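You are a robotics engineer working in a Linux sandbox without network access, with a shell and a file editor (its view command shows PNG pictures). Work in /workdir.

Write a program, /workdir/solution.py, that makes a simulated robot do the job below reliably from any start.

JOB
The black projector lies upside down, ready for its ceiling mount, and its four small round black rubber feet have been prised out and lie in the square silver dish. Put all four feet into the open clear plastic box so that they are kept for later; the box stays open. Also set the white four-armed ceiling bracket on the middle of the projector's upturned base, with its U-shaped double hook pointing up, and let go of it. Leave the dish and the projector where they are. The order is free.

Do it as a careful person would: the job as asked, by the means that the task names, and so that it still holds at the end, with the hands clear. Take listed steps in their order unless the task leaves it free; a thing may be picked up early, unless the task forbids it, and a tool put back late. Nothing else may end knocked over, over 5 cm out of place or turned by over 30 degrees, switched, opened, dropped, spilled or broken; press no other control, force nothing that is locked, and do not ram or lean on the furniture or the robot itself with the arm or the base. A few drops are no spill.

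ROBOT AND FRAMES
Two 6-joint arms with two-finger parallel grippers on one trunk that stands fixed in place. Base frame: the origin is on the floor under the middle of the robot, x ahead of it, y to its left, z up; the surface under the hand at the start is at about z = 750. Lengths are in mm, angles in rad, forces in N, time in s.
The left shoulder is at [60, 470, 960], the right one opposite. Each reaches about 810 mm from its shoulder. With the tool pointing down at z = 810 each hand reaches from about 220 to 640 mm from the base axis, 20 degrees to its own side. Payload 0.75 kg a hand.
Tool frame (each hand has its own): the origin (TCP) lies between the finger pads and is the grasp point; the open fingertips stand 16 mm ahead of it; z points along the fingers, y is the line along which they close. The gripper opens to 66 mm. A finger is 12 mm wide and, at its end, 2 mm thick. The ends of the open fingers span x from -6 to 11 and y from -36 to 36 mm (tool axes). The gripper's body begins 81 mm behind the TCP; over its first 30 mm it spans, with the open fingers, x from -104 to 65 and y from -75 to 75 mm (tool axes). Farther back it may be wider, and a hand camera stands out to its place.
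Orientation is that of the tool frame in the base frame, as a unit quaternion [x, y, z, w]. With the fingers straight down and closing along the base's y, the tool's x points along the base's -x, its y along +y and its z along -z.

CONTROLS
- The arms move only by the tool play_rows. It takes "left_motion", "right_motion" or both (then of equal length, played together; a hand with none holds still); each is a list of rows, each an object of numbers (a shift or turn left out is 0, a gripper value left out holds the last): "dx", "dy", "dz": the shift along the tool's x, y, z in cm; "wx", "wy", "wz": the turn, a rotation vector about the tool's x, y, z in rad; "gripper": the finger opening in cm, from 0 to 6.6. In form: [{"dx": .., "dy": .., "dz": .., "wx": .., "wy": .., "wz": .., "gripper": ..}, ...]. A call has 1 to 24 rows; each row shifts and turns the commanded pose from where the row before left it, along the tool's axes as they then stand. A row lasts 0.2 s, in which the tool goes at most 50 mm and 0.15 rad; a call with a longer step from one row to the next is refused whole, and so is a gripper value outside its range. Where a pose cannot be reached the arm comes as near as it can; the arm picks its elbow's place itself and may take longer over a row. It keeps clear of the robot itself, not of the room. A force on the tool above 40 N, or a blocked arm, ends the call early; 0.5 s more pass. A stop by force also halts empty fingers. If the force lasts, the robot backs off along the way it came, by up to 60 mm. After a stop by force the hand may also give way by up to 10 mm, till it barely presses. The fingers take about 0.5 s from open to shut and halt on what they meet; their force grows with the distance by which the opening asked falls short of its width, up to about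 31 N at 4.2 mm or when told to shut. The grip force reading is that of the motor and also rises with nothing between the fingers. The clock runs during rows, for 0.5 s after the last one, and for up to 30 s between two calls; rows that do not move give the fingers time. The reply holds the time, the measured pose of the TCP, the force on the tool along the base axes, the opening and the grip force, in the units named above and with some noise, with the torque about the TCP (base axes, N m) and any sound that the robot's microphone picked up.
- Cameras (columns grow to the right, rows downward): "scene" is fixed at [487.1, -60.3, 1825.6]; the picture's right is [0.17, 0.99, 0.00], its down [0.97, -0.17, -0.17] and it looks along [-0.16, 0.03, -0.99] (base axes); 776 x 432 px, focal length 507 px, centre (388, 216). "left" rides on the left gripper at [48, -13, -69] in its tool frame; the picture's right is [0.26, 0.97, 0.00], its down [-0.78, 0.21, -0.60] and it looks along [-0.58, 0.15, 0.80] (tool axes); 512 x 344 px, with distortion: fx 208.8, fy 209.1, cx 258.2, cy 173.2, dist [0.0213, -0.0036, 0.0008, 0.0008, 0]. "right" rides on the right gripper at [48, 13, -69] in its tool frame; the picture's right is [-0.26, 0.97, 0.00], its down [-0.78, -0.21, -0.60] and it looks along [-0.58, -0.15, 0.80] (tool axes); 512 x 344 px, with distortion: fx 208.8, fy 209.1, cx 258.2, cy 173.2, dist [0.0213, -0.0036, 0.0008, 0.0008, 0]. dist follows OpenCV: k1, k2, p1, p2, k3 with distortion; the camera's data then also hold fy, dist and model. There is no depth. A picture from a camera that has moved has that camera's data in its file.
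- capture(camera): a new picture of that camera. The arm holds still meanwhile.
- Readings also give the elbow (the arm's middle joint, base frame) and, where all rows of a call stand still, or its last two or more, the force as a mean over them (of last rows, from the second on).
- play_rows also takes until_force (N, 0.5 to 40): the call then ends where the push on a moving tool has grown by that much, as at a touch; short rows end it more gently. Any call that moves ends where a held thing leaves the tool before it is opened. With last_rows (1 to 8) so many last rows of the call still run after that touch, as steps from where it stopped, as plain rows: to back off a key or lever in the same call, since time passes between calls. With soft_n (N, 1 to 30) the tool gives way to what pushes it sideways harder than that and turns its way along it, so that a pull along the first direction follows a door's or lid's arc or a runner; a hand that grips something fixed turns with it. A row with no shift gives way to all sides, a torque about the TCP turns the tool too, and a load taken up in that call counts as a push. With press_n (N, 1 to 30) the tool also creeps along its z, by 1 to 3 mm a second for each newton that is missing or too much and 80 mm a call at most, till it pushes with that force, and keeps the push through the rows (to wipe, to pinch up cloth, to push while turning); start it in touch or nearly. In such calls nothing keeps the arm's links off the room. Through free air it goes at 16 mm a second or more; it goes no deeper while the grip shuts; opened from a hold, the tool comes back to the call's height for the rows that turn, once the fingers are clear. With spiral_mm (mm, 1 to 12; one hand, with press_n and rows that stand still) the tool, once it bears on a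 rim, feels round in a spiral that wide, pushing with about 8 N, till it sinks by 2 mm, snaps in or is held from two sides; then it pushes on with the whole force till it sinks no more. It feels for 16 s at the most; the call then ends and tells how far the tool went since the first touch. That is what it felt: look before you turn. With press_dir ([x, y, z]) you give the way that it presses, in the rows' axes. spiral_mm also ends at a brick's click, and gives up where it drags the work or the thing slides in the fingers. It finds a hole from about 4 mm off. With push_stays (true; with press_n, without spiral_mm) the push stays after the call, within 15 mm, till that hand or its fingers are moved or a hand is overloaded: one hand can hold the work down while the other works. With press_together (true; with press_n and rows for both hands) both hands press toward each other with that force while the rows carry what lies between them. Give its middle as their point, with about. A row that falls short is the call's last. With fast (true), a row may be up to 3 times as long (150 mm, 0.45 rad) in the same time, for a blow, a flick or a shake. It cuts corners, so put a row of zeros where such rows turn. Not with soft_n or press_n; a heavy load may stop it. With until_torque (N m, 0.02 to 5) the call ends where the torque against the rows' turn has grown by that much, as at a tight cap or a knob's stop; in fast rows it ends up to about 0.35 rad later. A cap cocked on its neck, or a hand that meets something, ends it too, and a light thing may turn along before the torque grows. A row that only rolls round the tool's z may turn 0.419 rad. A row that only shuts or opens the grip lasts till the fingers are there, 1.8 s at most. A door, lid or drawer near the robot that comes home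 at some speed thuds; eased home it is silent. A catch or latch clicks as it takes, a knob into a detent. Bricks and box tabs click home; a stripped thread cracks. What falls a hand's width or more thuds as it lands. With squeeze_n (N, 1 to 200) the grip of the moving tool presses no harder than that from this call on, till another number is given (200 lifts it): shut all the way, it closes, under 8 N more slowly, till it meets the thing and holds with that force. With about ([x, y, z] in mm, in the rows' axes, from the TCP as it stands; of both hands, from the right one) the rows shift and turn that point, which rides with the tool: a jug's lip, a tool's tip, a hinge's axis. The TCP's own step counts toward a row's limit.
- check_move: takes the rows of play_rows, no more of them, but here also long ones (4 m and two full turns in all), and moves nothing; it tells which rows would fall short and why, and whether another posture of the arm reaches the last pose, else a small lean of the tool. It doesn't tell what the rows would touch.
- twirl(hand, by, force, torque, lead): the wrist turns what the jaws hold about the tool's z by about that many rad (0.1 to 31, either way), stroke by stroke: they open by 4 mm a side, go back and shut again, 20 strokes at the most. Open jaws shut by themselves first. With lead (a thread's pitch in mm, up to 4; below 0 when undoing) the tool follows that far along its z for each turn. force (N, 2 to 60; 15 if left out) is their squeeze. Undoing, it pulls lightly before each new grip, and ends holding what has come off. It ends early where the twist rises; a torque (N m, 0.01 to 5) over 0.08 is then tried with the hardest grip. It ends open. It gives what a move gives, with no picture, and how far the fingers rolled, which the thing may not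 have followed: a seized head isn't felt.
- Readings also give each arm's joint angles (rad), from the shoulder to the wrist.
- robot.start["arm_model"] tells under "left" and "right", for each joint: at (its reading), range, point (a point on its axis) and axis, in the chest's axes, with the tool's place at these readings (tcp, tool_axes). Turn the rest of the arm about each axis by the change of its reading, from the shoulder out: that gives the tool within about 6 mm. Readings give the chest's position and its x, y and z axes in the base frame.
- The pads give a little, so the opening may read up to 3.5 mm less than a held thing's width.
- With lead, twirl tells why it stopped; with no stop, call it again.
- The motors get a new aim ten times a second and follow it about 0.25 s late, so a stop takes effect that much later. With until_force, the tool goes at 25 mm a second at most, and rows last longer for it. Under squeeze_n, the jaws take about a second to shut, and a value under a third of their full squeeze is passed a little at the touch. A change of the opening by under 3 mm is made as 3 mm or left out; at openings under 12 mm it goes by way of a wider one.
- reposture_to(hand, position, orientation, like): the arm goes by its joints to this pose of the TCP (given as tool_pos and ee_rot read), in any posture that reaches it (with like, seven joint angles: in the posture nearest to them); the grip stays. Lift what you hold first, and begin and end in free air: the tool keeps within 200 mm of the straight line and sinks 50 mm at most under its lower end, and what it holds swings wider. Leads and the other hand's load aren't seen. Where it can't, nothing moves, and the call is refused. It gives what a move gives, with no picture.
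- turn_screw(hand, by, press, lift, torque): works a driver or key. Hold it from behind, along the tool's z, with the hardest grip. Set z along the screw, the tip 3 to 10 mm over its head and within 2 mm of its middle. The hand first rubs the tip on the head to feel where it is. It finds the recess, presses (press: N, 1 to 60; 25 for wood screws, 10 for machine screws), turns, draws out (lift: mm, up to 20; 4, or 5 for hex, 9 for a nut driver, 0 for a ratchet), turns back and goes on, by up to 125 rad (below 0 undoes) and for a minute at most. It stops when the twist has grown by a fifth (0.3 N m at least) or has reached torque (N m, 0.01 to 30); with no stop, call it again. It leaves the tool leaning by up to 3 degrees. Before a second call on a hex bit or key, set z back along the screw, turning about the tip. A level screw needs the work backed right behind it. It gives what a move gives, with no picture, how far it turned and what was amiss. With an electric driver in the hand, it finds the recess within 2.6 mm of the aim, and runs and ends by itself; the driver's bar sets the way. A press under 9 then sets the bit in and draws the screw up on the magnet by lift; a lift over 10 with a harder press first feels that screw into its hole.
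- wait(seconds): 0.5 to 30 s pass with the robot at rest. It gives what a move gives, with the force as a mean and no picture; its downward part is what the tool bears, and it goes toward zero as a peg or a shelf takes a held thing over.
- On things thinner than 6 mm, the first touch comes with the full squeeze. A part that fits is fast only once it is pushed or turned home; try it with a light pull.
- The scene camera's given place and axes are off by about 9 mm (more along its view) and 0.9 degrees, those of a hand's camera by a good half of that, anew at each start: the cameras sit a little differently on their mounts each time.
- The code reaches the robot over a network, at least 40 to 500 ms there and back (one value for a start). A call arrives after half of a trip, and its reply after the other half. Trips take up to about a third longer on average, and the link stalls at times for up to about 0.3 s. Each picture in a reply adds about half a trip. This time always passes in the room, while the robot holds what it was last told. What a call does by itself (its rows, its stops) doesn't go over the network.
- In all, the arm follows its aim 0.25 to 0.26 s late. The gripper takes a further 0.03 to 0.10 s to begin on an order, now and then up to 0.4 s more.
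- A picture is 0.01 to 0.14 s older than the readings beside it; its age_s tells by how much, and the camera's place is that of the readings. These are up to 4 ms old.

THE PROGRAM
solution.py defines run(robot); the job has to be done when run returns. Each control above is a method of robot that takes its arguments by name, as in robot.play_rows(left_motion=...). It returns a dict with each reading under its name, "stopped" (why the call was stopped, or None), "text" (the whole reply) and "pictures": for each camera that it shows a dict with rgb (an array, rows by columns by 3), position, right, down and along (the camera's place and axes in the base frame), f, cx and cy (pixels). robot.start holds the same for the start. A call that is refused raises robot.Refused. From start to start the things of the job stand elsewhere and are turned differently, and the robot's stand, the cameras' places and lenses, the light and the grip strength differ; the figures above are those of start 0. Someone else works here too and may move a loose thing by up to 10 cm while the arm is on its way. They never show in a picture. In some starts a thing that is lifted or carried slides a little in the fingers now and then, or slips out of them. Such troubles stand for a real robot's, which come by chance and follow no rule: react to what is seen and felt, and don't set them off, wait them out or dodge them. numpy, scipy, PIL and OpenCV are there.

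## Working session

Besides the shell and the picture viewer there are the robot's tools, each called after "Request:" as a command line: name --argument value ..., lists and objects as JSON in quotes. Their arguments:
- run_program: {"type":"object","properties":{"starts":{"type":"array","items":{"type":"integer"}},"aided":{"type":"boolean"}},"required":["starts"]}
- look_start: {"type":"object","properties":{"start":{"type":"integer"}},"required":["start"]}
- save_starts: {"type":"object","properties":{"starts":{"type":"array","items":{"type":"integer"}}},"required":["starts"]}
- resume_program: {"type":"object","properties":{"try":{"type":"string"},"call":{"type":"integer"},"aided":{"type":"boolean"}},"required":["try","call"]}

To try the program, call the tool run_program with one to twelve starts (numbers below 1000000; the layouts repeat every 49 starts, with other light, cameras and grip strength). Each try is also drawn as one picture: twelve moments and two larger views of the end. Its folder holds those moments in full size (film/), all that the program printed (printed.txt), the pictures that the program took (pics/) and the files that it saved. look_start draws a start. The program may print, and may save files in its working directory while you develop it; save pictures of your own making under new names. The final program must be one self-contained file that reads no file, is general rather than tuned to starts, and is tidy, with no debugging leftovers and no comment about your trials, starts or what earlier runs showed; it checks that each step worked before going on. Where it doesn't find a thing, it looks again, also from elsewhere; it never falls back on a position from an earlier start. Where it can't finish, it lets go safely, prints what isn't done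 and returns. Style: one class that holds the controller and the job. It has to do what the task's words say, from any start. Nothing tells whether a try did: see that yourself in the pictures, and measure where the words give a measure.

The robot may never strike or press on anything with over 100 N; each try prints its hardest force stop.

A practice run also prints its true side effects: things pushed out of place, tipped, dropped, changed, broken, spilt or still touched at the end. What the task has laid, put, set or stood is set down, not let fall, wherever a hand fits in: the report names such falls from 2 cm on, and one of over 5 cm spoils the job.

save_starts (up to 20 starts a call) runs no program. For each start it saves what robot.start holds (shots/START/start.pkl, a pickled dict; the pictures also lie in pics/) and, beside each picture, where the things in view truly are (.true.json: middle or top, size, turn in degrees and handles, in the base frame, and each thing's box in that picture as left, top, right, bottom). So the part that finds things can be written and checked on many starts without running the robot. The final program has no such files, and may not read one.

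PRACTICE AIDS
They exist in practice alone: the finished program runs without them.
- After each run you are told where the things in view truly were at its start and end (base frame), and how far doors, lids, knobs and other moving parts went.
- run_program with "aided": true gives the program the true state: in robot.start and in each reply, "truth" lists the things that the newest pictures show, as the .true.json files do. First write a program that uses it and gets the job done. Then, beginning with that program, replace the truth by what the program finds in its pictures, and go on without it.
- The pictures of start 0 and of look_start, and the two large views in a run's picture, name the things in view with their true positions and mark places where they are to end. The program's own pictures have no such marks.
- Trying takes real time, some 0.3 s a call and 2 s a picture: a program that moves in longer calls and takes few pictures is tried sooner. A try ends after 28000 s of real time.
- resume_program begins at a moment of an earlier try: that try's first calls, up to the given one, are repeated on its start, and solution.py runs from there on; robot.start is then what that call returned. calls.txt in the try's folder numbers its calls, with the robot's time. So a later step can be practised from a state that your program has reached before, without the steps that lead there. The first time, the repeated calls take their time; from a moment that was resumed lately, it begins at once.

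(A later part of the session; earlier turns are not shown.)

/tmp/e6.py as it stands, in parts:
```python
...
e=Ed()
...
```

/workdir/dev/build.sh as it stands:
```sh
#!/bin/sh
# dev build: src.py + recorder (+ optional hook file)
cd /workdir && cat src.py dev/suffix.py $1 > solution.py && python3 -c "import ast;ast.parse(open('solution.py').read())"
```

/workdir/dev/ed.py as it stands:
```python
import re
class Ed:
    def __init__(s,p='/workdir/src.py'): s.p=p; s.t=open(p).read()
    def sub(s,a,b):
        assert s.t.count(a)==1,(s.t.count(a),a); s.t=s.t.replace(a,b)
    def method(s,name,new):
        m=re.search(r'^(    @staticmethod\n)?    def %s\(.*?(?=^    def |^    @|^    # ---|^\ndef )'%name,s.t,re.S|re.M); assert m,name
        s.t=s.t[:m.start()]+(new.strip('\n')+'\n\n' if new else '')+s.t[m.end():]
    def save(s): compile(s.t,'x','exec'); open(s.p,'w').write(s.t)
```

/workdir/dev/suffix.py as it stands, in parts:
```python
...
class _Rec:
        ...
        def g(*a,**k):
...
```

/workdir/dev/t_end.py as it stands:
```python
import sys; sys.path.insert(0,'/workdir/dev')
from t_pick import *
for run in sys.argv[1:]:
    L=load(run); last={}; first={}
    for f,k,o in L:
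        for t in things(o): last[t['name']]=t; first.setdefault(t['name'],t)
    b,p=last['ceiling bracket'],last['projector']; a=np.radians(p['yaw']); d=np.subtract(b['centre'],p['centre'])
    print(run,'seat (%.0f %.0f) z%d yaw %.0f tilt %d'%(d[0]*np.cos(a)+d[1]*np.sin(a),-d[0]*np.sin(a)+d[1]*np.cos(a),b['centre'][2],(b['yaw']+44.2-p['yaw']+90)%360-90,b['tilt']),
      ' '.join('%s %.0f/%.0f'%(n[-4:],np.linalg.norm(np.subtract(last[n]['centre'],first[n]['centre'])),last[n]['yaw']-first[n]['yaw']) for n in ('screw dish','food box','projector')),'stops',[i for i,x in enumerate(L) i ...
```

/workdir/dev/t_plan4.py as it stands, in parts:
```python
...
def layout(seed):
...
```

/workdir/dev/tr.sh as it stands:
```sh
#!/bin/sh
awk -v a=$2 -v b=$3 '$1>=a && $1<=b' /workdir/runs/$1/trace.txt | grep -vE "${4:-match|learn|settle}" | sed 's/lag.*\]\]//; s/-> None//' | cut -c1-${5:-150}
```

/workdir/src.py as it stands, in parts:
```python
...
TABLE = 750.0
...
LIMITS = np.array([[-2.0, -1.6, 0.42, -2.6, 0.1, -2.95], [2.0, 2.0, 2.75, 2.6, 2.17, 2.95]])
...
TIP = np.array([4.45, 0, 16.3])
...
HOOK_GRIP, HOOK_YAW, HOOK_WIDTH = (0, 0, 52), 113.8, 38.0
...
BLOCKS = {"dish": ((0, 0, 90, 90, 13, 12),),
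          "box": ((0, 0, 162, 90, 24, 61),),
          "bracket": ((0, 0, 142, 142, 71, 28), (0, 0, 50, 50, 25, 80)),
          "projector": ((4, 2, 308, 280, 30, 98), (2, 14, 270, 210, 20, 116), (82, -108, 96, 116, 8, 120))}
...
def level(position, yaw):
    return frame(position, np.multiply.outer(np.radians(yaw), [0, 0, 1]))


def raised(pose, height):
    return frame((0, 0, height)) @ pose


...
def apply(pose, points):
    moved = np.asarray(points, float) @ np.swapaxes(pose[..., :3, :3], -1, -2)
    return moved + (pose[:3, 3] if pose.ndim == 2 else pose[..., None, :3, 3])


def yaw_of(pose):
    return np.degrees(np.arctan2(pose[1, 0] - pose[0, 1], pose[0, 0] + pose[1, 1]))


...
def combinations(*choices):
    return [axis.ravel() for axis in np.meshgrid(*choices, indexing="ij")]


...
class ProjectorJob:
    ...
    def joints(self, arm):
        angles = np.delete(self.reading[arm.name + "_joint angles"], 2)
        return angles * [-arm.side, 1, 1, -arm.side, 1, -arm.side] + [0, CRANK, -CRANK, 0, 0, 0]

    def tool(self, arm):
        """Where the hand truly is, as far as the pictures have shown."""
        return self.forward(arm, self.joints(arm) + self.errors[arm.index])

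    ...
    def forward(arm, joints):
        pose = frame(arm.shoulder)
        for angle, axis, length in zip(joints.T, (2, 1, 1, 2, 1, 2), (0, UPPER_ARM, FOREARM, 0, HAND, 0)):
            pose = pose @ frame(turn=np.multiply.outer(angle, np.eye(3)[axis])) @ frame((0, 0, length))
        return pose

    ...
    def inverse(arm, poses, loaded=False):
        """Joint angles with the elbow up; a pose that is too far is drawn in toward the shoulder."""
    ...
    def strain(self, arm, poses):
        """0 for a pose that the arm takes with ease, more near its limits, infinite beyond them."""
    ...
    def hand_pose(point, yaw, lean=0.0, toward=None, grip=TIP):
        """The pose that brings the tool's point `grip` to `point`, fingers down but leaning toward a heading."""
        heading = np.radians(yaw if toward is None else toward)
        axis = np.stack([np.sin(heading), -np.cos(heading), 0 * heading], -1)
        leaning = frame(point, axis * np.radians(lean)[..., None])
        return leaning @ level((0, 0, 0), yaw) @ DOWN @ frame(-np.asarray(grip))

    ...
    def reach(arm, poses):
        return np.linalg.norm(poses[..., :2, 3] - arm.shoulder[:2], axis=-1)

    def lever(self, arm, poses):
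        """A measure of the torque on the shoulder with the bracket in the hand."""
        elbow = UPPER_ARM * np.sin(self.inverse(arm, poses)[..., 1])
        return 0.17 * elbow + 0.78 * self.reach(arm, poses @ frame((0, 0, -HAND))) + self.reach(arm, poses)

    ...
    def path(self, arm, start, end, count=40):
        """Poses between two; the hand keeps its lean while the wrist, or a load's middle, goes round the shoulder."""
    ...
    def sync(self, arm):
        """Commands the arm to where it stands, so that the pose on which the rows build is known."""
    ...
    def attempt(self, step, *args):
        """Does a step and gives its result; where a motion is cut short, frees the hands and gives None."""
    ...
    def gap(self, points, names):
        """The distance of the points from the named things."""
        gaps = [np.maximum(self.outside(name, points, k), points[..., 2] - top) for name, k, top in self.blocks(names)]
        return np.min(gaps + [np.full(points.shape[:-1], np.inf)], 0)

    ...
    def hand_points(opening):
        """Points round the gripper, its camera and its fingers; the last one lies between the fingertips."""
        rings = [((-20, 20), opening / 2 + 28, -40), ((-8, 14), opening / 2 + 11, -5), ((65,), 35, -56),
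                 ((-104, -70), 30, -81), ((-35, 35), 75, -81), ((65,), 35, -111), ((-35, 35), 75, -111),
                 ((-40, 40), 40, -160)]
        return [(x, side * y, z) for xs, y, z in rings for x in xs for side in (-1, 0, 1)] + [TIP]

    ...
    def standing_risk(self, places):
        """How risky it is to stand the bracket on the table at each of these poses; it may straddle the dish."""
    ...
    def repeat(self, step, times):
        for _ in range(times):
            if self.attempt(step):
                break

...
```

```bash
cd /workdir && export OMP_NUM_THREADS=1; python - <<'E'
import sys; sys.path.insert(0,'dev')
from t_plan4 import *
J,d=layout(13); np.set_printoptions(precision=2,suppress=True)
x, y, yaw = combinations(np.arange(240, 640, 9), np.arange(-200, 201, 9), np.arange(0, 360, 6))
rests = level(np.stack([x, y, 0 * x + TABLE], 1), yaw)
risk=J.standing_risk(rests); ok=np.isfinite(risk); rests=rests[ok]; risk=risk[ok]
arm=J.arms[1]; out=[]
k=J.reach(arm,rests)<720; rests=rests[k]; risk=risk[k]
for hy in (HOOK_YAW,HOOK_YAW+180):
  for lean in range(0,56,5):
    h=rests@J.hand_pose(HOOK_GRIP,hy,lean,grip=TIP-[0,0,10]); s=J.strain(arm,h); T=J.lever(arm,h); g=J.gap(apply(h,J.hand_points(66)[:-1]),('box','projector')).min(-1); e=J.inverse(arm,raised(h,120))[:,2]
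    for i in np.flatnonzero(np.isfinite(s)&(g>-10)): out.append((T[i],lean,*rests[i,:2,3],yaw_of(rests[i]),risk[i],g[i],e[i],s[i]))
out=np.array(sorted(out)); print(out[:12]); print(out[out[:,6]>3][:12])
E
```

```text
[[1126.28   35.    420.    -74.    168.      9.05   -9.73    0.75    0.  ]
 [1126.64   45.    420.    -92.    174.     13.46   -6.28    0.92    0.37]
 [1128.49   40.    420.    -83.    168.      7.75   -9.18    0.82    0.  ]
 [1131.6    45.    420.    -92.    168.      7.22   -5.87    0.88    0.09]
 [1132.68   45.    429.    -92.      0.      6.23   -5.87    0.91    0.62]
 [1132.68   45.    429.    -92.    180.     12.71   -5.87    0.91    0.62]
 [1135.49   45.    447.    -83.   -168.     12.55   -9.09    0.91    0.89]
 [1135.49   45.    447.    -83.     12.      5.54   -9.09    0.91    0.89]
 [1136.1    35.    420.    -83.    174.     14.15   -6.45    0.73    0.  ]
 [1136.14   35.    429.    -74.    168.     12.08   -8.5     0.7     0.  ]
 [1136.2    45.    429.    -92.     -6.      6.54   -5.87    0.88    0.29]
 [1136.2    45.    429.    -92.    174.     10.3    -5.87    0.88    0.29]]
[[1151.72   40.    420.   -101.    174.      6.93    4.94    0.74    0.02]
 [1153.81   35.    420.    -92.    168.      7.22    4.63    0.61    0.  ]
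 [1156.01   40.    420.   -101.    168.      7.17    4.94    0.7     0.  ]
 [1158.13   40.    429.   -101.      0.      5.27    4.94    0.73    0.06]
 [1158.13   40.    429.   -101.    180.      6.51    4.94    0.73    0.06]
 [1159.5    35.    429.    -92.     -6.      6.54    3.7     0.6     0.  ]
 [1159.5    35.    429.    -92.    174.     10.3     3.7     0.6     0.  ]
 [1161.14   40.    429.   -101.     -6.      5.95    4.94    0.69    0.  ]
 [1161.14   40.    429.   -101.    174.     10.27    4.94    0.69    0.  ]
 [1163.12   30.    420.    -92.    174.     13.46    7.26    0.46    0.1 ]
 [1163.44   35.    429.    -92.    168.     10.47    5.86    0.55    0.02]
 [1163.98   35.    420.   -101.    174.      6.93   11.38    0.58    0.01]]
```

```bash
cd /workdir && export OMP_NUM_THREADS=1; python - <<'E'
import sys; sys.path.insert(0,'dev')
from ed import Ed
e=Ed()
e.method('sync','''    def sync(self, arm, joints):
        """Commands the arm to joint angles near its own, so that the pose on which the rows build is known."""
        arm.command = np.clip(joints, *LIMITS)
        pose = self.forward(arm, arm.command)
        with suppress(self.robot.Refused):
            self.reading = self.robot.reposture_to(
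                hand=arm.name, position=pose[:3, 3].tolist(), like=list(self.reading[arm.name + "_joint angles"]),
                orientation=Rotation.from_matrix(pose[:3, :3]).as_quat().tolist())
            if not self.reading["stopped"]:
                return
        arm.command = self.joints(arm)
''')
e.sub("            self.sync(arm)\n","            self.sync(arm, self.joints(arm))\n")
e.sub('''    def repeat(self, step, times):
        for _ in range(times):
            if self.attempt(step):
                break
''','''    def repeat(self, step, times, *args):
        for _ in range(times):
            if self.attempt(step, *args):
                break
''')
e.sub('''        self.attempt(self.find, *BLOCKS)
''','''        for arm in self.arms:
            self.sync(arm, self.inverse(arm, self.tool(arm), bent=True))
        self.repeat(self.find, 3, *BLOCKS)
''')
e.sub('''    def inverse(arm, poses, loaded=False):
        """Joint angles with the elbow up; a pose that is too far is drawn in toward the shoulder."""''','''    def inverse(arm, poses, bent=False):
        """Joint angles with the elbow up; a pose that is too far is drawn in, the more so for a well bent elbow."""''')
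e.sub("0.76 if loaded else 0.9","0.76 if bent else 0.9")
e.save()
E
grep -n "sync" dev/suffix.py src.py; sh dev/build.sh
```

```text
dev/suffix.py:39:    for n in 'move settle touch_down grip match learn survey inspect feet_in pick_foot put_foot count_feet stow_foot move_bracket plan_carry take_bracket carry_bracket carry_over bracket_seated lower sync free_hand let_go find pinch peel'.split():
src.py:212:    def sync(self, arm, joints):
src.py:254:            self.sync(arm, self.joints(arm))
src.py:1143:            self.sync(arm, self.inverse(arm, self.tool(arm), bent=True))
```

Request:
run_program --starts '[34,63,83,129,72,64]' --aided true

```text
start 34: the program ran to its end; ended at 296 s after 147 calls; force stops 0; side effects: none; picture: runs/034_start34/film.png
truly, at the start (base frame, mm): food box middle [317.0, -277.0, 780.0], turned 61.0 degrees; ceiling bracket middle [510.0, -200.0, 775.0], turned -90.0 degrees; projector middle [346.0, 334.0, 810.0], turned 3.0 degrees; screw dish middle [280.0, -100.0, 756.0], turned -90.0 degrees; lens cap middle [436.0, 182.0, 822.0], turned 3.0 degrees; focus ring middle [435.0, 192.0, 822.0], turned to 20.0 degrees (shut 0.0, open 120.0); tilt foot middle [367.0, 238.0, 857.0], turned 3.0 degrees; second bracket arm middle [494.0, -117.0, 767.0], slid to -0.0 (shut -48.0, open 22.0); second arm pivot middle [507.0, -140.0, 774.0], turned to 0.0 degrees (shut -60.0, open 40.0); first bracket arm middle [431.0, -185.0, 767.0], slid to 0.0 (shut -46.0, open 24.0); first arm pivot middle [452.0, -197.0, 774.0], turned to 0.0 degrees (shut -60.0, open 40.0); bracket yoke middle [510.0, -199.0, 792.0], turned to 0.0 degrees (shut 0.0, open 360.0); lid middle [330.0, -650.0, 763.0], turned -90.0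 degrees; fourth bracket arm middle [526.0, -283.0, 767.0], slid to 0.0 (shut -48.0, open 22.0); fourth arm pivot middle [513.0, -261.0, 774.0], turned to -0.0 degrees (shut -60.0, open 40.0); tin lid middle [635.0, -505.0, 770.0], turned -90.0 degrees
truly, at the end (base frame, mm): food box middle [317.0, -277.0, 780.0], turned 61.0 degrees; ceiling bracket middle [354.0, 344.0, 889.0], turned -42.0 degrees; projector middle [346.0, 334.0, 810.0], turned 3.0 degrees; screw dish middle [280.0, -99.0, 756.0], turned -90.0 degrees; second bracket arm middle [282.0, 388.0, 878.0], slid to 0.0 (shut -48.0, open 22.0); second arm pivot middle [307.0, 383.0, 885.0], turned to 0.7 degrees (shut -60.0, open 40.0); lid middle [330.0, -650.0, 763.0], turned -90.0 degrees; third arm pivot middle [395.0, 385.0, 885.0], turned to -0.2 degrees (shut -60.0, open 40.0); bracket yoke middle [353.0, 346.0, 906.0], turned to 2.1 degrees (shut 0.0, open 360.0); third bracket arm middle [407.0, 388.0, 878.0], slid to -0.0 (shut -34.0, open 36.0); first arm pivot middle [312.0, 304.0, 890.0], turned to -0.6 degrees (shut -60.0, open 40.0); dust filter middle [203.0, 356.0, 817.0], turned 3.0 degrees; first bracket arm middle [289.0, 296.0, 884.0], slid to -0.0 (shut -46.0, open 24.0); fourth arm pivot middle [400.0, 306.0, 890.0], turned to -0.1 degrees (shut -60.0, open 40.0); fourth bracket arm middle [425.0, 300.0, 884.0], slid to -0.0 (shut -48.0, open 22.0); video lead plug middle [570.0, -620.0, 755.0], turned 0.0 degrees
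truly, parts that move: focus ring turns from 0 (shut) to 120 (open) degrees: 20 at the start, 20 to 20 on the way, 20 at the end; second bracket arm slides from -48 (shut) to 22 (open) mm: -0 at the start, -0 to -0 on the way, 0 at the end; second arm pivot turns from -60 (shut) to 40 (open) degrees: 0 at the start, 0 to 0.7 on the way, 0.7 at the end; first bracket arm slides from -46 (shut) to 24 (open) mm: 0 at the start, 0 to 0 on the way, -0 at the end; first arm pivot turns from -60 (shut) to 40 (open) degrees: 0 at the start, -0.6 to 1.3 on the way, -0.6 at the end; bracket yoke turns from 0 (shut) to 360 (open) degrees: 0 at the start, -1.2 to 2.1 on the way, 2.1 at the end; fourth bracket arm slides from -48 (shut) to 22 (open) mm: 0 at the start, 0 to 0 on the way, -0 at the end; fourth arm pivot turns from -60 (shut) to 40 (open) degrees: -0 at the start, -0.3 to -0 on the way, -0.1 at the end
calls 148 seated True cpu 31 feet 4

start 63: the program ran to its end; ended at 345 s after 168 calls; force stops 0; side effects: none; picture: runs/034_start63/film.png
truly, at the start (base frame, mm): rubber foot middle [362.0, -32.0, 756.0], turned -90.0 degrees; food box middle [393.0, -367.0, 780.0], turned 111.0 degrees; rubber foot middle [362.0, -68.0, 756.0], turned -90.0 degrees; rubber foot middle [398.0, -32.0, 756.0], turned -90.0 degrees; rubber foot middle [398.0, -68.0, 756.0], turned -90.0 degrees; ceiling bracket middle [610.0, -150.0, 775.0], turned -90.0 degrees; projector middle [472.0, 264.0, 810.0], turned -47.0 degrees; screw dish middle [380.0, -50.0, 756.0], turned -90.0 degrees; tilt foot middle [412.0, 187.0, 857.0], turned -47.0 degrees; lens cap middle [413.0, 99.0, 822.0], turned -47.0 degrees; focus ring middle [420.0, 105.0,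 822.0], turned to 20.0 degrees (shut 0.0, open 120.0); first bracket arm middle [531.0, -135.0, 767.0], slid to 0.0 (shut -46.0, open 24.0); first arm pivot middle [552.0, -147.0, 774.0], turned to 0.0 degrees (shut -60.0, open 40.0); dust filter middle [398.0, 388.0, 817.0], turned -47.0 degrees; bracket yoke middle [610.0, -150.0, 792.0], turned to 0.0 degrees (shut 0.0, open 360.0)
truly, at the end (base frame, mm): rubber foot middle [382.0, -362.0, 757.0], turned -157.0 degrees; food box middle [393.0, -367.0, 780.0], turned 111.0 degrees; rubber foot middle [396.0, -375.0, 757.0], turned -120.0 degrees; rubber foot middle [384.0, -342.0, 757.0], turned -101.0 degrees; rubber foot middle [393.0, -392.0, 757.0], turned -116.0 degrees; ceiling bracket middle [485.0, 278.0, 888.0], turned -92.0 degrees; projector middle [472.0, 264.0, 810.0], turned -47.0 degrees; screw dish middle [380.0, -47.0, 756.0], turned -89.0 degrees; lid middle [430.0, -600.0, 763.0], turned -90.0 degrees; dust filter middle [398.0, 388.0, 817.0], turned -47.0 degrees; second bracket arm middle [471.0, 361.0, 878.0], slid to 0.0 (shut -48.0, open 22.0); first bracket arm middle [406.0, 295.0, 884.0], slid to 0.2 (shut -46.0, open 24.0); second arm pivot middle [484.0, 338.0, 885.0], turned to 1.1 degrees (shut -60.0, open 40.0); first arm pivot middle [427.0, 283.0, 890.0], turned to 0.9 degrees (shut -60.0, open 40.0); bracket yoke middle [486.0, 279.0, 905.0], turned to 1.1 degrees (shut 0.0, open 360.0)
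truly, parts that move: focus ring turns from 0 (shut) to 120 (open) degrees: 20 at the start, 20 to 20 on the way, 20 at the end; first bracket arm slides from -46 (shut) to 24 (open) mm: 0 at the start, 0 to 0.2 on the way, 0.2 at the end; first arm pivot turns from -60 (shut) to 40 (open) degrees: 0 at the start, -0.2 to 1.4 on the way, 0.9 at the end; bracket yoke turns from 0 (shut) to 360 (open) degrees: 0 at the start, -0.1 to 1.1 on the way, 1.1 at the end; second bracket arm slides from -48 (shut) to 22 (open) mm: -0 at the start, -0 to -0 on the way, 0 at the end; second arm pivot turns from -60 (shut) to 40 (open) degrees: 0 at the start, -0.3 to 1.2 on the way, 1.1 at the end; fourth arm pivot turns from -60 (shut) to 40 (open) degrees: -0 at the start, -0 to 0.2 on the way, 0 at the end; fourth bracket arm slides from -48 (shut) to 22 (open) mm: 0 at the start, 0 to 0 on the way, 0 at the end
calls 169 seated True cpu 17 feet 4

start 83: the program ran to its end; ended at 302 s after 145 calls; force stops 0; side effects: none; picture: runs/034_start83/film.png
truly, at the start (base frame, mm): rubber foot middle [262.0, -82.0, 756.0], turned -90.0 degrees; food box middle [317.0, -277.0, 780.0], turned 61.0 degrees; rubber foot middle [298.0, -82.0, 756.0], turned -90.0 degrees; rubber foot middle [298.0, -118.0, 756.0], turned -90.0 degrees; ceiling bracket middle [510.0, -200.0, 775.0], turned -90.0 degrees; projector middle [346.0, 334.0, 810.0], turned 3.0 degrees; screw dish middle [280.0, -100.0, 756.0], turned -90.0 degrees; tilt foot middle [367.0, 238.0, 857.0], turned 3.0 degrees; lens cap middle [436.0, 182.0, 822.0], turned 3.0 degrees; focus ring middle [435.0, 192.0, 822.0], turned to 20.0 degrees (shut 0.0, open 120.0); lid middle [330.0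, -650.0, 763.0], turned -90.0 degrees; fourth bracket arm middle [526.0, -283.0, 767.0], slid to 0.0 (shut -48.0, open 22.0); fourth arm pivot middle [513.0, -261.0, 774.0], turned to -0.0 degrees (shut -60.0, open 40.0); tin lid middle [635.0, -505.0, 770.0], turned -90.0 degrees; video lead plug middle [570.0, -620.0, 755.0], turned 0.0 degrees; bit stand middle [625.0, -450.0, 758.0], turned -90.0 degrees
truly, at the end (base frame, mm): food box middle [317.0, -277.0, 780.0], turned 61.0 degrees; ceiling bracket middle [350.0, 342.0, 889.0], turned -42.0 degrees; projector middle [346.0, 334.0, 810.0], turned 3.0 degrees; screw dish middle [281.0, -97.0, 756.0], turned -90.0 degrees; second bracket arm middle [278.0, 385.0, 878.0], slid to 0.0 (shut -48.0, open 22.0); second arm pivot middle [303.0, 380.0, 885.0], turned to 0.0 degrees (shut -60.0, open 40.0); lid middle [330.0, -650.0, 763.0], turned -90.0 degrees; third arm pivot middle [391.0, 383.0, 885.0], turned to -0.1 degrees (shut -60.0, open 40.0); third bracket arm middle [403.0, 387.0, 878.0], slid to 0.0 (shut -34.0, open 36.0); bracket yoke middle [350.0, 344.0, 906.0], turned to 1.5 degrees (shut 0.0, open 360.0); first arm pivot middle [309.0, 301.0, 891.0], turned to -1.9 degrees (shut -60.0, open 40.0); dust filter middle [203.0, 356.0, 817.0], turned 3.0 degrees; first bracket arm middle [286.0, 294.0, 884.0], slid to -0.0 (shut -46.0, open 24.0); fourth arm pivot middle [398.0, 304.0, 891.0], turned to 0.2 degrees (shut -60.0, open 40.0); fourth bracket arm middle [422.0, 299.0, 885.0], slid to -0.5 (shut -48.0, open 22.0); video lead plug middle [570.0, -620.0, 755.0], turned 0.0 degrees
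truly, parts that move: focus ring turns from 0 (shut) to 120 (open) degrees: 20 at the start, 20 to 20 on the way, 20 at the end; fourth bracket arm slides from -48 (shut) to 22 (open) mm: 0 at the start, -0.5 to 0 on the way, -0.5 at the end; fourth arm pivot turns from -60 (shut) to 40 (open) degrees: -0 at the start, -0.3 to 0.2 on the way, 0.2 at the end; second bracket arm slides from -48 (shut) to 22 (open) mm: -0 at the start, -0 to -0 on the way, 0 at the end; first bracket arm slides from -46 (shut) to 24 (open) mm: 0 at the start, 0 to 0 on the way, -0 at the end; first arm pivot turns from -60 (shut) to 40 (open) degrees: 0 at the start, -1.9 to 0.5 on the way, -1.9 at the end; bracket yoke turns from 0 (shut) to 360 (open) degrees: 0 at the start, -1 to 1.5 on the way, 1.5 at the end; third bracket arm slides from -34 (shut) to 36 (open) mm: -0 at the start, -0 to -0 on the way, 0 at the end
calls 146 seated True cpu 32 feet 4

start 129: the program ran to its end; ended at 290 s after 142 calls; force stops 0; side effects: none; picture: runs/034_start129/film.png
truly, at the start (base frame, mm): rubber foot middle [362.0, -82.0, 756.0], turned -90.0 degrees; food box middle [368.0, -416.0, 780.0], turned -166.0 degrees; rubber foot middle [362.0, -118.0, 756.0], turned -90.0 degrees; rubber foot middle [398.0, -82.0, 756.0], turned -90.0 degrees; rubber foot middle [398.0, -118.0, 756.0], turned -90.0 degrees; ceiling bracket middle [610.0, -200.0, 775.0], turned -90.0 degrees; projector middle [574.0, 207.0, 810.0], turned -104.0 degrees; screw dish middle [380.0, -100.0, 756.0], turned -90.0 degrees; lens cap middle [404.0, 164.0, 822.0], turned -104.0 degrees; focus ring middle [413.0, 162.0, 822.0], turned to 20.0 degrees (shut 0.0, open 120.0);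 tilt foot middle [477.0, 214.0, 857.0], turned -104.0 degrees; first bracket arm middle [531.0, -185.0, 767.0], slid to 0.0 (shut -46.0, open 24.0); second bracket arm middle [594.0, -117.0, 767.0], slid to -0.0 (shut -48.0, open 22.0); first arm pivot middle [552.0, -197.0, 774.0], turned to 0.0 degrees (shut -60.0, open 40.0); second arm pivot middle [607.0, -140.0, 774.0], turned to 0.0 degrees (shut -60.0, open 40.0); bracket yoke middle [610.0, -200.0, 792.0], turned to 0.0 degrees (shut 0.0, open 360.0)
truly, at the end (base frame, mm): rubber foot middle [344.0, -415.0, 757.0], turned 146.0 degrees; food box middle [368.0, -416.0, 780.0], turned -166.0 degrees; rubber foot middle [364.0, -419.0, 757.0], turned 148.0 degrees; rubber foot middle [393.0, -409.0, 757.0], turned 148.0 degrees; rubber foot middle [379.0, -403.0, 757.0], turned 148.0 degrees; ceiling bracket middle [592.0, 202.0, 889.0], turned 33.0 degrees; projector middle [574.0, 207.0, 810.0], turned -104.0 degrees; screw dish middle [380.0, -99.0, 756.0], turned -89.0 degrees; lid middle [430.0, -650.0, 763.0], turned -90.0 degrees
truly, parts that move: focus ring turns from 0 (shut) to 120 (open) degrees: 20 at the start, 20 to 20 on the way, 20 at the end; first bracket arm slides from -46 (shut) to 24 (open) mm: 0 at the start, -0.1 to 0 on the way, -0.1 at the end; second bracket arm slides from -48 (shut) to 22 (open) mm: -0 at the start, -0 to -0 on the way, -0 at the end; first arm pivot turns from -60 (shut) to 40 (open) degrees: 0 at the start, -0.5 to 0 on the way, -0.5 at the end; second arm pivot turns from -60 (shut) to 40 (open) degrees: 0 at the start, -0.3 to 0.4 on the way, 0.3 at the end; bracket yoke turns from 0 (shut) to 360 (open) degrees: 0 at the start, -1.3 to 0.2 on the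 way, -1.3 at the end; fourth arm pivot turns from -60 (shut) to 40 (open) degrees: -0 at the start, -0.2 to 0.3 on the way, -0.2 at the end; fourth bracket arm slides from -48 (shut) to 22 (open) mm: 0 at the start, 0 to 0 on the way, 0 at the end
calls 143 seated True cpu 15 feet 4

start 72: the program ran to its end; ended at 304 s after 154 calls; force stops 0; side effects: none; picture: runs/034_start72/film.png
truly, at the start (base frame, mm): rubber foot middle [312.0, -32.0, 756.0], turned -90.0 degrees; food box middle [317.0, -318.0, 780.0], turned -16.0 degrees; rubber foot middle [312.0, -68.0, 756.0], turned -90.0 degrees; rubber foot middle [348.0, -32.0, 756.0], turned -90.0 degrees; rubber foot middle [348.0, -68.0, 756.0], turned -90.0 degrees; ceiling bracket middle [560.0, -150.0, 775.0], turned -90.0 degrees; projector middle [417.0, 328.0, 810.0], turned -61.0 degrees; screw dish middle [330.0, -50.0, 756.0], turned -90.0 degrees; lens cap middle [320.0, 182.0, 822.0], turned -61.0 degrees; focus ring middle [329.0, 186.0, 822.0], turned to 20.0 degrees (shut 0.0, open 120.0); tilt foot middle [340.0, 268.0, 857.0], turned -61.0 degrees; first bracket arm middle [481.0, -135.0, 767.0], slid to 0.0 (shut -46.0, open 24.0); first arm pivot middle [502.0, -147.0, 774.0], turned to 0.0 degrees (shut -60.0, open 40.0); bracket yoke middle [560.0, -150.0, 792.0], turned to 0.0 degrees (shut 0.0, open 360.0); fourth arm pivot middle [563.0, -211.0, 774.0], turned to -0.0 degrees (shut -60.0, open 40.0); fourth bracket arm middle [576.0, -233.0, 767.0], slid to 0.0 (shut -48.0, open 22.0)
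truly, at the end (base frame, mm): food box middle [317.0, -318.0, 780.0], turned -16.0 degrees; ceiling bracket middle [435.0, 334.0, 888.0], turned -105.0 degrees; projector middle [417.0, 328.0, 810.0], turned -61.0 degrees; screw dish middle [324.0, -44.0, 756.0], turned -92.0 degrees; dust filter middle [374.0, 467.0, 817.0], turned -61.0 degrees; first bracket arm middle [362.0, 369.0, 884.0], slid to 0.0 (shut -46.0, open 24.0); lid middle [380.0, -600.0, 763.0], turned -90.0 degrees; second bracket arm middle [441.0, 417.0, 878.0], slid to -0.0 (shut -48.0, open 22.0); first arm pivot middle [379.0, 352.0, 890.0], turned to 0.8 degrees (shut -60.0, open 40.0); second arm pivot middle [447.0, 393.0, 885.0], turned to 0.1 degrees (shut -60.0, open 40.0); bracket yoke middle [436.0, 335.0, 905.0], turned to 1.0 degrees (shut 0.0, open 360.0); tilt foot middle [340.0, 268.0, 857.0], turned -61.0 degrees; fourth arm pivot middle [422.0, 275.0, 890.0], turned to -0.0 degrees (shut -60.0, open 40.0); third arm pivot middle [490.0, 315.0, 885.0], turned to -0.4 degrees (shut -60.0, open 40.0); third bracket arm middle [498.0, 307.0, 878.0], slid to -0.0 (shut -34.0, open 36.0); fourth bracket arm middle [427.0, 250.0, 884.0], slid to 0.0 (shut -48.0, open 22.0)
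truly, parts that move: focus ring turns from 0 (shut) to 120 (open) degrees: 20 at the start, 20 to 20 on the way, 20 at the end; first bracket arm slides from -46 (shut) to 24 (open) mm: 0 at the start, 0 to 0 on the way, 0 at the end; first arm pivot turns from -60 (shut) to 40 (open) degrees: 0 at the start, 0 to 0.8 on the way, 0.8 at the end; bracket yoke turns from 0 (shut) to 360 (open) degrees: 0 at the start, -0.2 to 1.9 on the way, 1 at the end; fourth arm pivot turns from -60 (shut) to 40 (open) degrees: -0 at the start, -0 to -0 on the way, -0 at the end; fourth bracket arm slides from -48 (shut) to 22 (open) mm: 0 at the start, 0 to 0 on the way, 0 at the end; second bracket arm slides from -48 (shut) to 22 (open) mm: -0 at the start, -0 to -0 on the way, -0 at the end; third arm pivot turns from -60 (shut) to 40 (open) degrees: -0 at the start, -0.4 to -0 on the way, -0.4 at the end
calls 155 seated True cpu 28 feet 4

start 64: the program ran to its end; ended at 398 s after 207 calls; force stops 0; side effects: none; picture: runs/034_start64/film.png
truly, at the start (base frame, mm): rubber foot middle [312.0, 18.0, 756.0], turned -90.0 degrees; food box middle [369.0, -156.0, 780.0], turned 129.0 degrees; rubber foot middle [312.0, -18.0, 756.0], turned -90.0 degrees; rubber foot middle [348.0, 18.0, 756.0], turned -90.0 degrees; rubber foot middle [348.0, -18.0, 756.0], turned -90.0 degrees; ceiling bracket middle [560.0, -100.0, 775.0], turned -90.0 degrees; projector middle [446.0, 361.0, 810.0], turned -61.0 degrees; screw dish middle [330.0, 0.0, 756.0], turned -90.0 degrees; lens cap middle [349.0, 214.0, 822.0], turned -61.0 degrees; focus ring middle [357.0, 219.0, 822.0], turned to 20.0 degrees (shut 0.0, open 120.0); tilt foot middle [369.0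, 301.0, 857.0], turned -61.0 degrees; first bracket arm middle [481.0, -85.0, 767.0], slid to 0.0 (shut -46.0, open 24.0); first arm pivot middle [502.0, -97.0, 774.0], turned to 0.0 degrees (shut -60.0, open 40.0); second bracket arm middle [544.0, -17.0, 767.0], slid to -0.0 (shut -48.0, open 22.0); second arm pivot middle [557.0, -40.0, 774.0], turned to 0.0 degrees (shut -60.0, open 40.0); bracket yoke middle [560.0, -100.0, 792.0], turned to 0.0 degrees (shut 0.0, open 360.0)
truly, at the end (base frame, mm): food box middle [369.0, -156.0, 780.0], turned 129.0 degrees; ceiling bracket middle [462.0, 368.0, 884.0], turned -105.0 degrees; projector middle [446.0, 361.0, 810.0], turned -61.0 degrees; screw dish middle [334.0, -3.0, 756.0], turned -91.0 degrees; dust filter middle [404.0, 499.0, 817.0], turned -61.0 degrees; first bracket arm middle [391.0, 404.0, 876.0], slid to -0.2 (shut -46.0, open 24.0); second bracket arm middle [467.0, 452.0, 876.0], slid to 0.0 (shut -48.0, open 22.0); first arm pivot middle [407.0, 386.0, 883.0], turned to -3.9 degrees (shut -60.0, open 40.0); second arm pivot middle [475.0, 427.0, 883.0], turned to 1.5 degrees (shut -60.0, open 40.0); lid middle [380.0, -550.0, 763.0], turned -90.0 degrees; bracket yoke middle [462.0, 369.0, 901.0], turned to 0.6 degrees (shut 0.0, open 360.0); tilt foot middle [369.0, 301.0, 857.0], turned -61.0 degrees; fourth arm pivot middle [449.0, 309.0, 883.0], turned to -0.1 degrees (shut -60.0, open 40.0); third arm pivot middle [517.0, 350.0, 883.0], turned to -3.2 degrees (shut -60.0, open 40.0); third bracket arm middle [525.0, 342.0, 876.0], slid to -0.6 (shut -34.0, open 36.0); fourth bracket arm middle [455.0, 284.0, 876.0], slid to -0.0 (shut -48.0, open 22.0)
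truly, parts that move: focus ring turns from 0 (shut) to 120 (open) degrees: 20 at the start, 20 to 20 on the way, 20 at the end; first bracket arm slides from -46 (shut) to 24 (open) mm: 0 at the start, -0.5 to 0 on the way, -0.2 at the end; first arm pivot turns from -60 (shut) to 40 (open) degrees: 0 at the start, -4.2 to 0.4 on the way, -3.9 at the end; second bracket arm slides from -48 (shut) to 22 (open) mm: -0 at the start, -0 to -0 on the way, 0 at the end; second arm pivot turns from -60 (shut) to 40 (open) degrees: 0 at the start, -0.2 to 1.5 on the way, 1.5 at the end; bracket yoke turns from 0 (shut) to 360 (open) degrees: 0 at the start, -0.9 to 0.7 on the way, 0.6 at the end; fourth arm pivot turns from -60 (shut) to 40 (open) degrees: -0 at the start, -0.1 to 0.5 on the way, -0.1 at the end; fourth bracket arm slides from -48 (shut) to 22 (open) mm: 0 at the start, 0 to 0 on the way, -0 at the end
calls 208 seated True cpu 29 feet 4
```

```bash
cd /workdir; export OMP_NUM_THREADS=1; cp src.py dev/src_v6.py; python dev/t_end.py $(ls runs | grep ^034) 2>&1 | cut -c1-220; grep -E "pick_foot|put_foot|take_bracket|carry_bracket|bracket_seated|count_feet" runs/034_start64/trace.txt | cut -c1-190
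```

```text
034_start129 seat (0 19) z889 yaw 181 tilt 4 dish 1/1  box 0/0 ctor 0/0 stops []
034_start34 seat (9 10) z889 yaw -1 tilt 4 dish 1/0  box 0/0 ctor 0/0 stops []
034_start63 seat (-1 19) z888 yaw -1 tilt 4 dish 3/1  box 0/0 ctor 0/0 stops []
034_start64 seat (2 17) z884 yaw 0 tilt 0 dish 5/-1  box 0/0 ctor 0/0 stops []
034_start72 seat (3 19) z888 yaw 0 tilt 4 dish 8/-2  box 0/0 ctor 0/0 stops []
034_start83 seat (4 8) z889 yaw -1 tilt 4 dish 3/0  box 0/0 ctor 0/0 stops []
  8  pick_foot(R, [347.6, 13.1, 754.0]) -> True
 24  put_foot(R) -> True
 34  pick_foot(R, [319.0, 12.7, 754.0]) -> True
 49  put_foot(R) -> True
 59  pick_foot(R, [355.8, -23.5, 754.0]) -> True
 71  put_foot(R) -> True
 81  pick_foot(R, [320.1, -24.4, 754.0]) -> True
 92  put_foot(R) -> True
100  count_feet(R) -> None
104  bracket_seated() -> False
104  take_bracket(leg(R hold<-0.3 0.6 59.7 y113.8 t30.0> slid<538.6 -114.3 750.0 y-46.2 t0.0> goal<402.0 -11.0 750.0 y-6.0 t0.0>)) -> True
115  carry_bracket(leg(R hold<-0.3 0.6 59.7 y113.8 t30.0> slid<538.6 -114.3 750.0 y-46.2 t0.0> goal<402.0 -11.0 750.0 y-6.0 t0.0>)) -> None
132  bracket_seated() -> False
132  take_bracket(leg(L hold<0.3 -0.6 59.7 y-66.2 t30.0> slid<404.7 -8.5 750.0 y-5.1 t0.0> goal<468.4 366.3 862.0 y118.7 t0.0>)) -> True
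140  carry_bracket(leg(L hold<0.3 -0.6 59.7 y-66.2 t30.0> slid<404.7 -8.5 750.0 y-5.1 t0.0> goal<468.4 366.3 862.0 y118.7 t0.0>)) -> None
158  bracket_seated() -> False
158  take_bracket(leg(L hold<-1.8 4.1 58.3 y113.8 t0.0> slid<473.7 366.3 862.0 y118.6 t0.0> goal<463.8 368.8 862.0 y-61.0 t0.0>)) -> True
169  carry_bracket(leg(L hold<-1.8 4.1 58.3 y113.8 t0.0> slid<473.7 366.3 862.0 y118.6 t0.0> goal<463.8 368.8 862.0 y-61.0 t0.0>)) -> None
184  bracket_seated() -> False
184  take_bracket(leg(L hold<-1.8 4.1 58.3 y113.8 t0.0> slid<471.1 370.8 862.0 y-60.4 t0.0> goal<459.3 370.9 862.0 y-60.7 t0.0>)) -> True
192  carry_bracket(leg(L hold<-1.8 4.1 58.3 y113.8 t0.0> slid<471.1 370.8 862.0 y-60.4 t0.0> goal<459.3 370.9 862.0 y-60.7 t0.0>)) -> None
208  bracket_seated() -> True
```

```bash
cd /workdir && sh dev/tr.sh 034_start64 144 208 "settle|move\(|box|dish|lower|grip" 165; sed -n 638,682p src.py
```

```text
146   match(viewS, projector, <450.4 363.8 750.0 y-61.1 t0.0>, 20, 10) -> fit(<450.3 364.8 748.8 y-61.2 t0.8> 0.46/0.82)
146   match(viewS, projector, <450.4 363.8 750.0 y-61.1 t0.0>, 140, 180) -> fit(<450.3 364.8 748.8 y-61.2 t0.8> 0.46/0.82)
148   match(viewS, bracket, <469.1 365.9 885.5 y118.4 t0.5>, 30, 15) -> fit(<472.4 365.8 886.2 y119.4 t0.5> 0.77/0.89)
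150   touch_down(L, <464.7 366.6 922.4 y51.8 t29.5>, 2, 0.0) 
154   let_go(L) 
156 move_bracket() -> False
156  find(bracket, projector) -> True
158    match(viewS, projector, <450.4 363.8 750.0 y-61.1 t0.0>, 20, 10) -> fit(<449.9 364.0 749.2 y-60.9 t0.8> 0.83/1.00)
158    learn(viewS, projector)  now <450.6 363.8 750.0 y-61.0 t0.0> errs [1.7, -2.0, -2.0, -0.6, -0.4, -0.3]
158    match(viewS, bracket, <468.6 366.2 862.0 y118.6 t0.0>, 20, 10) -> fit(<473.7 366.4 861.9 y118.6 t0.5> 0.88/1.00)
158    learn(viewS, bracket)  now <473.7 366.3 862.0 y118.6 t0.0> errs [1.7, -2.0, -2.0, -0.6, -0.4, -0.3]
158  bracket_seated() -> False
158  plan_carry() -> leg(L hold<-1.8 4.1 58.3 y113.8 t0.0> slid<473.7 366.3 862.0 y118.6 t0.0> goal<463.8 368.8 862.0 y-61.0 t0.0>)
158  take_bracket(leg(L hold<-1.8 4.1 58.3 y113.8 t0.0> slid<473.7 366.3 862.0 y118.6 t0.0> goal<463.8 368.8 862.0 y-61.0 t0.0>)) -> True
158   inspect(L, bracket, (-60, 0, 150), -127.6, 66.0) -> viewL
161    match(viewL, bracket, <473.7 366.3 862.0 y118.6 t0.0>, 20, 10) -> fit(<473.2 369.6 859.7 y119.0 t2.6> 0.63/0.82)
161    match(viewL, bracket, <473.7 366.3 862.0 y118.6 t0.0>, 140, 180) -> fit(<473.2 369.6 859.7 y119.0 t2.6> 0.63/0.82)
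161    learn(viewL, bracket)  now <468.7 368.1 862.0 y119.1 t0.0> errs [1.2, 0.3, -1.1, -1.5, 2.0, 1.1]
164   match(viewS, bracket, <468.7 368.1 862.0 y119.1 t0.0>, 120, 45) -> fit(<469.1 368.2 862.0 y119.0 t0.4> 0.66/0.77)
169  carry_bracket(leg(L hold<-1.8 4.1 58.3 y113.8 t0.0> slid<473.7 366.3 862.0 y118.6 t0.0> goal<463.8 368.8 862.0 y-61.0 t0.0>)) 
169   carry_over(L, <466.5 372.3 920.3 y52.8 t0.0>) 
174   match(viewS, projector, <445.9 365.8 750.0 y-60.7 t0.0>, 20, 10) -> fit(<445.3 366.7 749.5 y-60.9 t1.0> 0.68/0.89)
174   match(viewS, projector, <445.9 365.8 750.0 y-60.7 t0.0>, 140, 180) -> fit(<445.3 366.7 749.5 y-60.9 t1.0> 0.68/0.89)
174   learn(viewS, projector)  now <445.9 366.2 750.0 y-60.8 t0.0> errs [4.7, -4.2, -0.9, -0.6, -0.4, -0.6]
176   match(viewS, bracket, <466.7 368.7 885.1 y-61.1 t0.4>, 30, 15) -> fit(<464.8 369.5 885.7 y-60.7 t0.4> 0.64/0.75)
176   touch_down(L, <466.9 371.5 920.5 y52.4 t0.2>, 2, 0.0) 
180   let_go(L) 
182 move_bracket() -> False
182  find(bracket, projector) -> True
184    match(viewS, projector, <445.9 366.2 750.0 y-60.8 t0.0>, 20, 10) -> fit(<445.7 365.8 749.5 y-60.7 t0.9> 0.83/1.00)
184    learn(viewS, projector)  now <446.1 365.9 750.0 y-60.7 t0.0> errs [4.9, -4.5, -0.9, -0.6, -0.4, -0.6]
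184    match(viewS, bracket, <463.9 368.8 862.0 y-61.0 t0.0>, 20, 10) -> fit(<471.1 370.9 861.7 y-60.4 t0.5> 0.83/1.00)
184    learn(viewS, bracket)  now <471.1 370.8 862.0 y-60.4 t0.0> errs [4.9, -4.6, -0.9, -0.6, -0.4, -0.6]
184  bracket_seated() -> False
184  plan_carry() -> leg(L hold<-1.8 4.1 58.3 y113.8 t0.0> slid<471.1 370.8 862.0 y-60.4 t0.0> goal<459.3 370.9 862.0 y-60.7 t0.0>)
184  take_bracket(leg(L hold<-1.8 4.1 58.3 y113.8 t0.0> slid<471.1 370.8 862.0 y-60.4 t0.0> goal<459.3 370.9 862.0 y-60.7 t0.0>)) -> True
184   inspect(L, bracket, (-60, 0, 150), 53.4, 66.0) -> viewL
186    match(viewL, bracket, <471.1 370.8 862.0 y-60.4 t0.0>, 20, 10) -> fit(<470.0 366.7 865.2 y-60.5 t0.9> 0.70/0.83)
186    learn(viewL, bracket)  now <468.1 368.8 862.0 y-60.3 t0.0> errs [1.5, 0.2, -0.6, -1.7, 1.9, 1.3]
188   match(viewS, bracket, <468.1 368.8 862.0 y-60.3 t0.0>, 120, 45) -> fit(<469.4 370.4 861.8 y-60.1 t0.3> 0.53/0.74)
192  carry_bracket(leg(L hold<-1.8 4.1 58.3 y113.8 t0.0> slid<471.1 370.8 862.0 y-60.4 t0.0> goal<459.3 370.9 862.0 y-60.7 t0.0>)) 
192   carry_over(L, <462.0 374.5 920.3 y53.1 t0.0>) 
195   match(viewS, projector, <444.2 366.0 750.0 y-60.6 t0.0>, 20, 10) -> fit(<443.6 366.6 749.7 y-60.7 t0.9> 0.69/0.89)
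195   match(viewS, projector, <444.2 366.0 750.0 y-60.6 t0.0>, 140, 180) -> fit(<443.6 366.6 749.7 y-60.7 t0.9> 0.69/0.89)
195   learn(viewS, projector)  now <444.2 366.2 750.0 y-60.7 t0.0> errs [5.5, -6.0, -0.3, -0.6, -0.5, -0.7]
197   match(viewS, bracket, <460.2 371.6 884.0 y-60.6 t0.4>, 30, 15) -> fit(<463.2 371.7 884.1 y-60.0 t0.4> 0.55/0.75)
198   touch_down(L, <459.7 374.1 920.0 y52.5 t0.3>, 2, 0.0) 
204   let_go(L) 
206 move_bracket() -> True
206  find(bracket, projector) -> True
208    match(viewS, projector, <444.2 366.2 750.0 y-60.7 t0.0>, 20, 10) -> fit(<444.4 365.8 749.8 y-60.7 t0.8> 0.84/1.00)
208    learn(viewS, projector)  now <444.5 365.9 750.0 y-60.7 t0.0> errs [5.7, -6.3, -0.3, -0.6, -0.5, -0.7]
208    match(viewS, bracket, <459.4 370.9 862.0 y-60.7 t0.0>, 20, 10) -> fit(<461.0 370.8 861.4 y-61.1 t0.2> 0.80/1.00)
208    match(viewS, bracket, <459.4 370.9 862.0 y-60.7 t0.0>, 140, 180) -> fit(<461.0 370.8 861.4 y-61.1 t0.2> 0.80/1.00)
208    match(viewS, bracket, <450.0 0.0 750.0 y0.0 t0.0>, 560, 180) -> fit(<441.4 378.9 750.8 y-60.9 t0.2> 0.35/1.00)
208    match(viewS, bracket, <457.7 371.0 862.0 y-60.7 t0.0>, 120, 180) -> fit(<461.0 370.8 861.4 y-61.1 t0.2> 0.83/1.00)
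208    learn(viewS, bracket)  now <461.1 370.7 862.0 y-61.1 t0.0> errs [5.7, -6.3, -0.3, -0.6, -0.5, -0.7]
208  bracket_seated() -> True
        """Searches for a thing round a guess and fits its outline."""
        model = self.models[name]
        view.pose = self.camera_pose(view, self.errors[view.index])
        image = model.pale * view.pale - model.grey * view.redness
        pose = self.search(view, image, model, guess, reach, swing)
        effect = self.sensitivity(view, pose)
        spread = effect @ self.doubt @ effect.T + np.diag([10, 10, 1.5, 0.01, 0.01, 0.1]) ** 2
        points, normals = self.silhouette(view, model, pose)
        shown = (self.outside("bracket", apply(pose, points)) > 5) | (name != "projector")
        tangents = np.cross([0, 0, 1], normals[shown])
        return self.fit_edges(view, image, points[shown], tangents, pose, spread, 0.4 if view.arm else 0.2)

    def slot(self, name):
        """Where the filter keeps a thing's x, y and turn."""
        return self.errors.size + 3 * list(BLOCKS).index(name) + np.arange(3)

    def learn(self, view, name, fit, height):
        """Takes a sighting into the filter. A thing that is not where it was has been moved, and starts afresh."""
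        slot = self.slot(name)
        noise = fit.noise + np.diag([0.7, 0.7, 1.0, 0.01, 0.01, 0.005]) ** 2 * (1 if view.arm else 4)
        fresh = level((*fit.pose[:2, 3], height), yaw_of(fit.pose))
        for before, drift in [(self.things.get(name), 1.5), (fresh, 100)][name not in self.things:]:
            self.doubt[slot, slot] += np.square([drift, drift, drift / 100])
            effect = self.sensitivity(view, before)
            effect[np.ix_([0, 1, 5], slot)] = before[:3, :3].T
            surprise, spread = change(before, fit.pose), effect @ self.doubt @ effect.T + noise
            oddness = surprise @ np.linalg.solve(spread, surprise)
            if oddness < 20:
                break
        gain = self.doubt @ effect.T @ np.linalg.inv(spread)
        step = gain @ surprise
        self.doubt -= gain @ spread @ gain.T
        self.errors += step[:self.errors.size].reshape(self.errors.shape)
        self.things[name] = before
        for other, (x, y, turn) in zip(BLOCKS, step[self.errors.size:].reshape(-1, 3)):
            if other in self.things:
                self.things[other] = frame((x, y, 0)) @ self.things[other] @ frame(turn=(0, 0, turn))
        view.pose = self.camera_pose(view, self.errors[view.index])
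        if view.arm:
            joints = 6 * view.index + np.arange(6)
            self.doubt[joints, joints] += np.square([0.001, 0.001, 0.002, 0.003, 0.003, 0.003])

    def observe(self, view, name, around=None):
        """Looks for a thing in a picture, first where it was, and notes where it is; tells whether it was seen."""
        guesses = [(self.things[name], reach) for reach in (20, 140)] if name in self.things else []
```

```bash
cd /workdir && export OMP_NUM_THREADS=1; cat dev/t_end.py | head -30; python dev/t_end.py $(ls runs | grep -E "^0(1[5-9]|2|3)") 2>/dev/null | grep -oE "seat \([-0-9 ]+\) z8[0-9]+ yaw [-0-9]+ tilt [0-9]+" | sed 's/seat //; s/[()]//g' | sort -k2 -n | awk '{printf "(%s,%s)%s y%s t%s; ",$1,$2,$3,$5,$7}'
```

```text
import sys; sys.path.insert(0,'/workdir/dev')
from t_pick import *
for run in sys.argv[1:]:
    L=load(run); last={}; first={}
    for f,k,o in L:
        for t in things(o): last[t['name']]=t; first.setdefault(t['name'],t)
    b,p=last['ceiling bracket'],last['projector']; a=np.radians(p['yaw']); d=np.subtract(b['centre'],p['centre'])
    print(run,'seat (%.0f %.0f) z%d yaw %.0f tilt %d'%(d[0]*np.cos(a)+d[1]*np.sin(a),-d[0]*np.sin(a)+d[1]*np.cos(a),b['centre'][2],(b['yaw']+44.2-p['yaw']+90)%360-90,b['tilt']),
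      ' '.join('%s %.0f/%.0f'%(n[-4:],np.linalg.norm(np.subtract(last[n]['centre'],first[n]['centre'])),last[n]['yaw']-first[n]['yaw']) for n in ('screw dish','food box','projector')),'stops',[i for i,x in enumerate(L) if x[2].get('stopped')])
```

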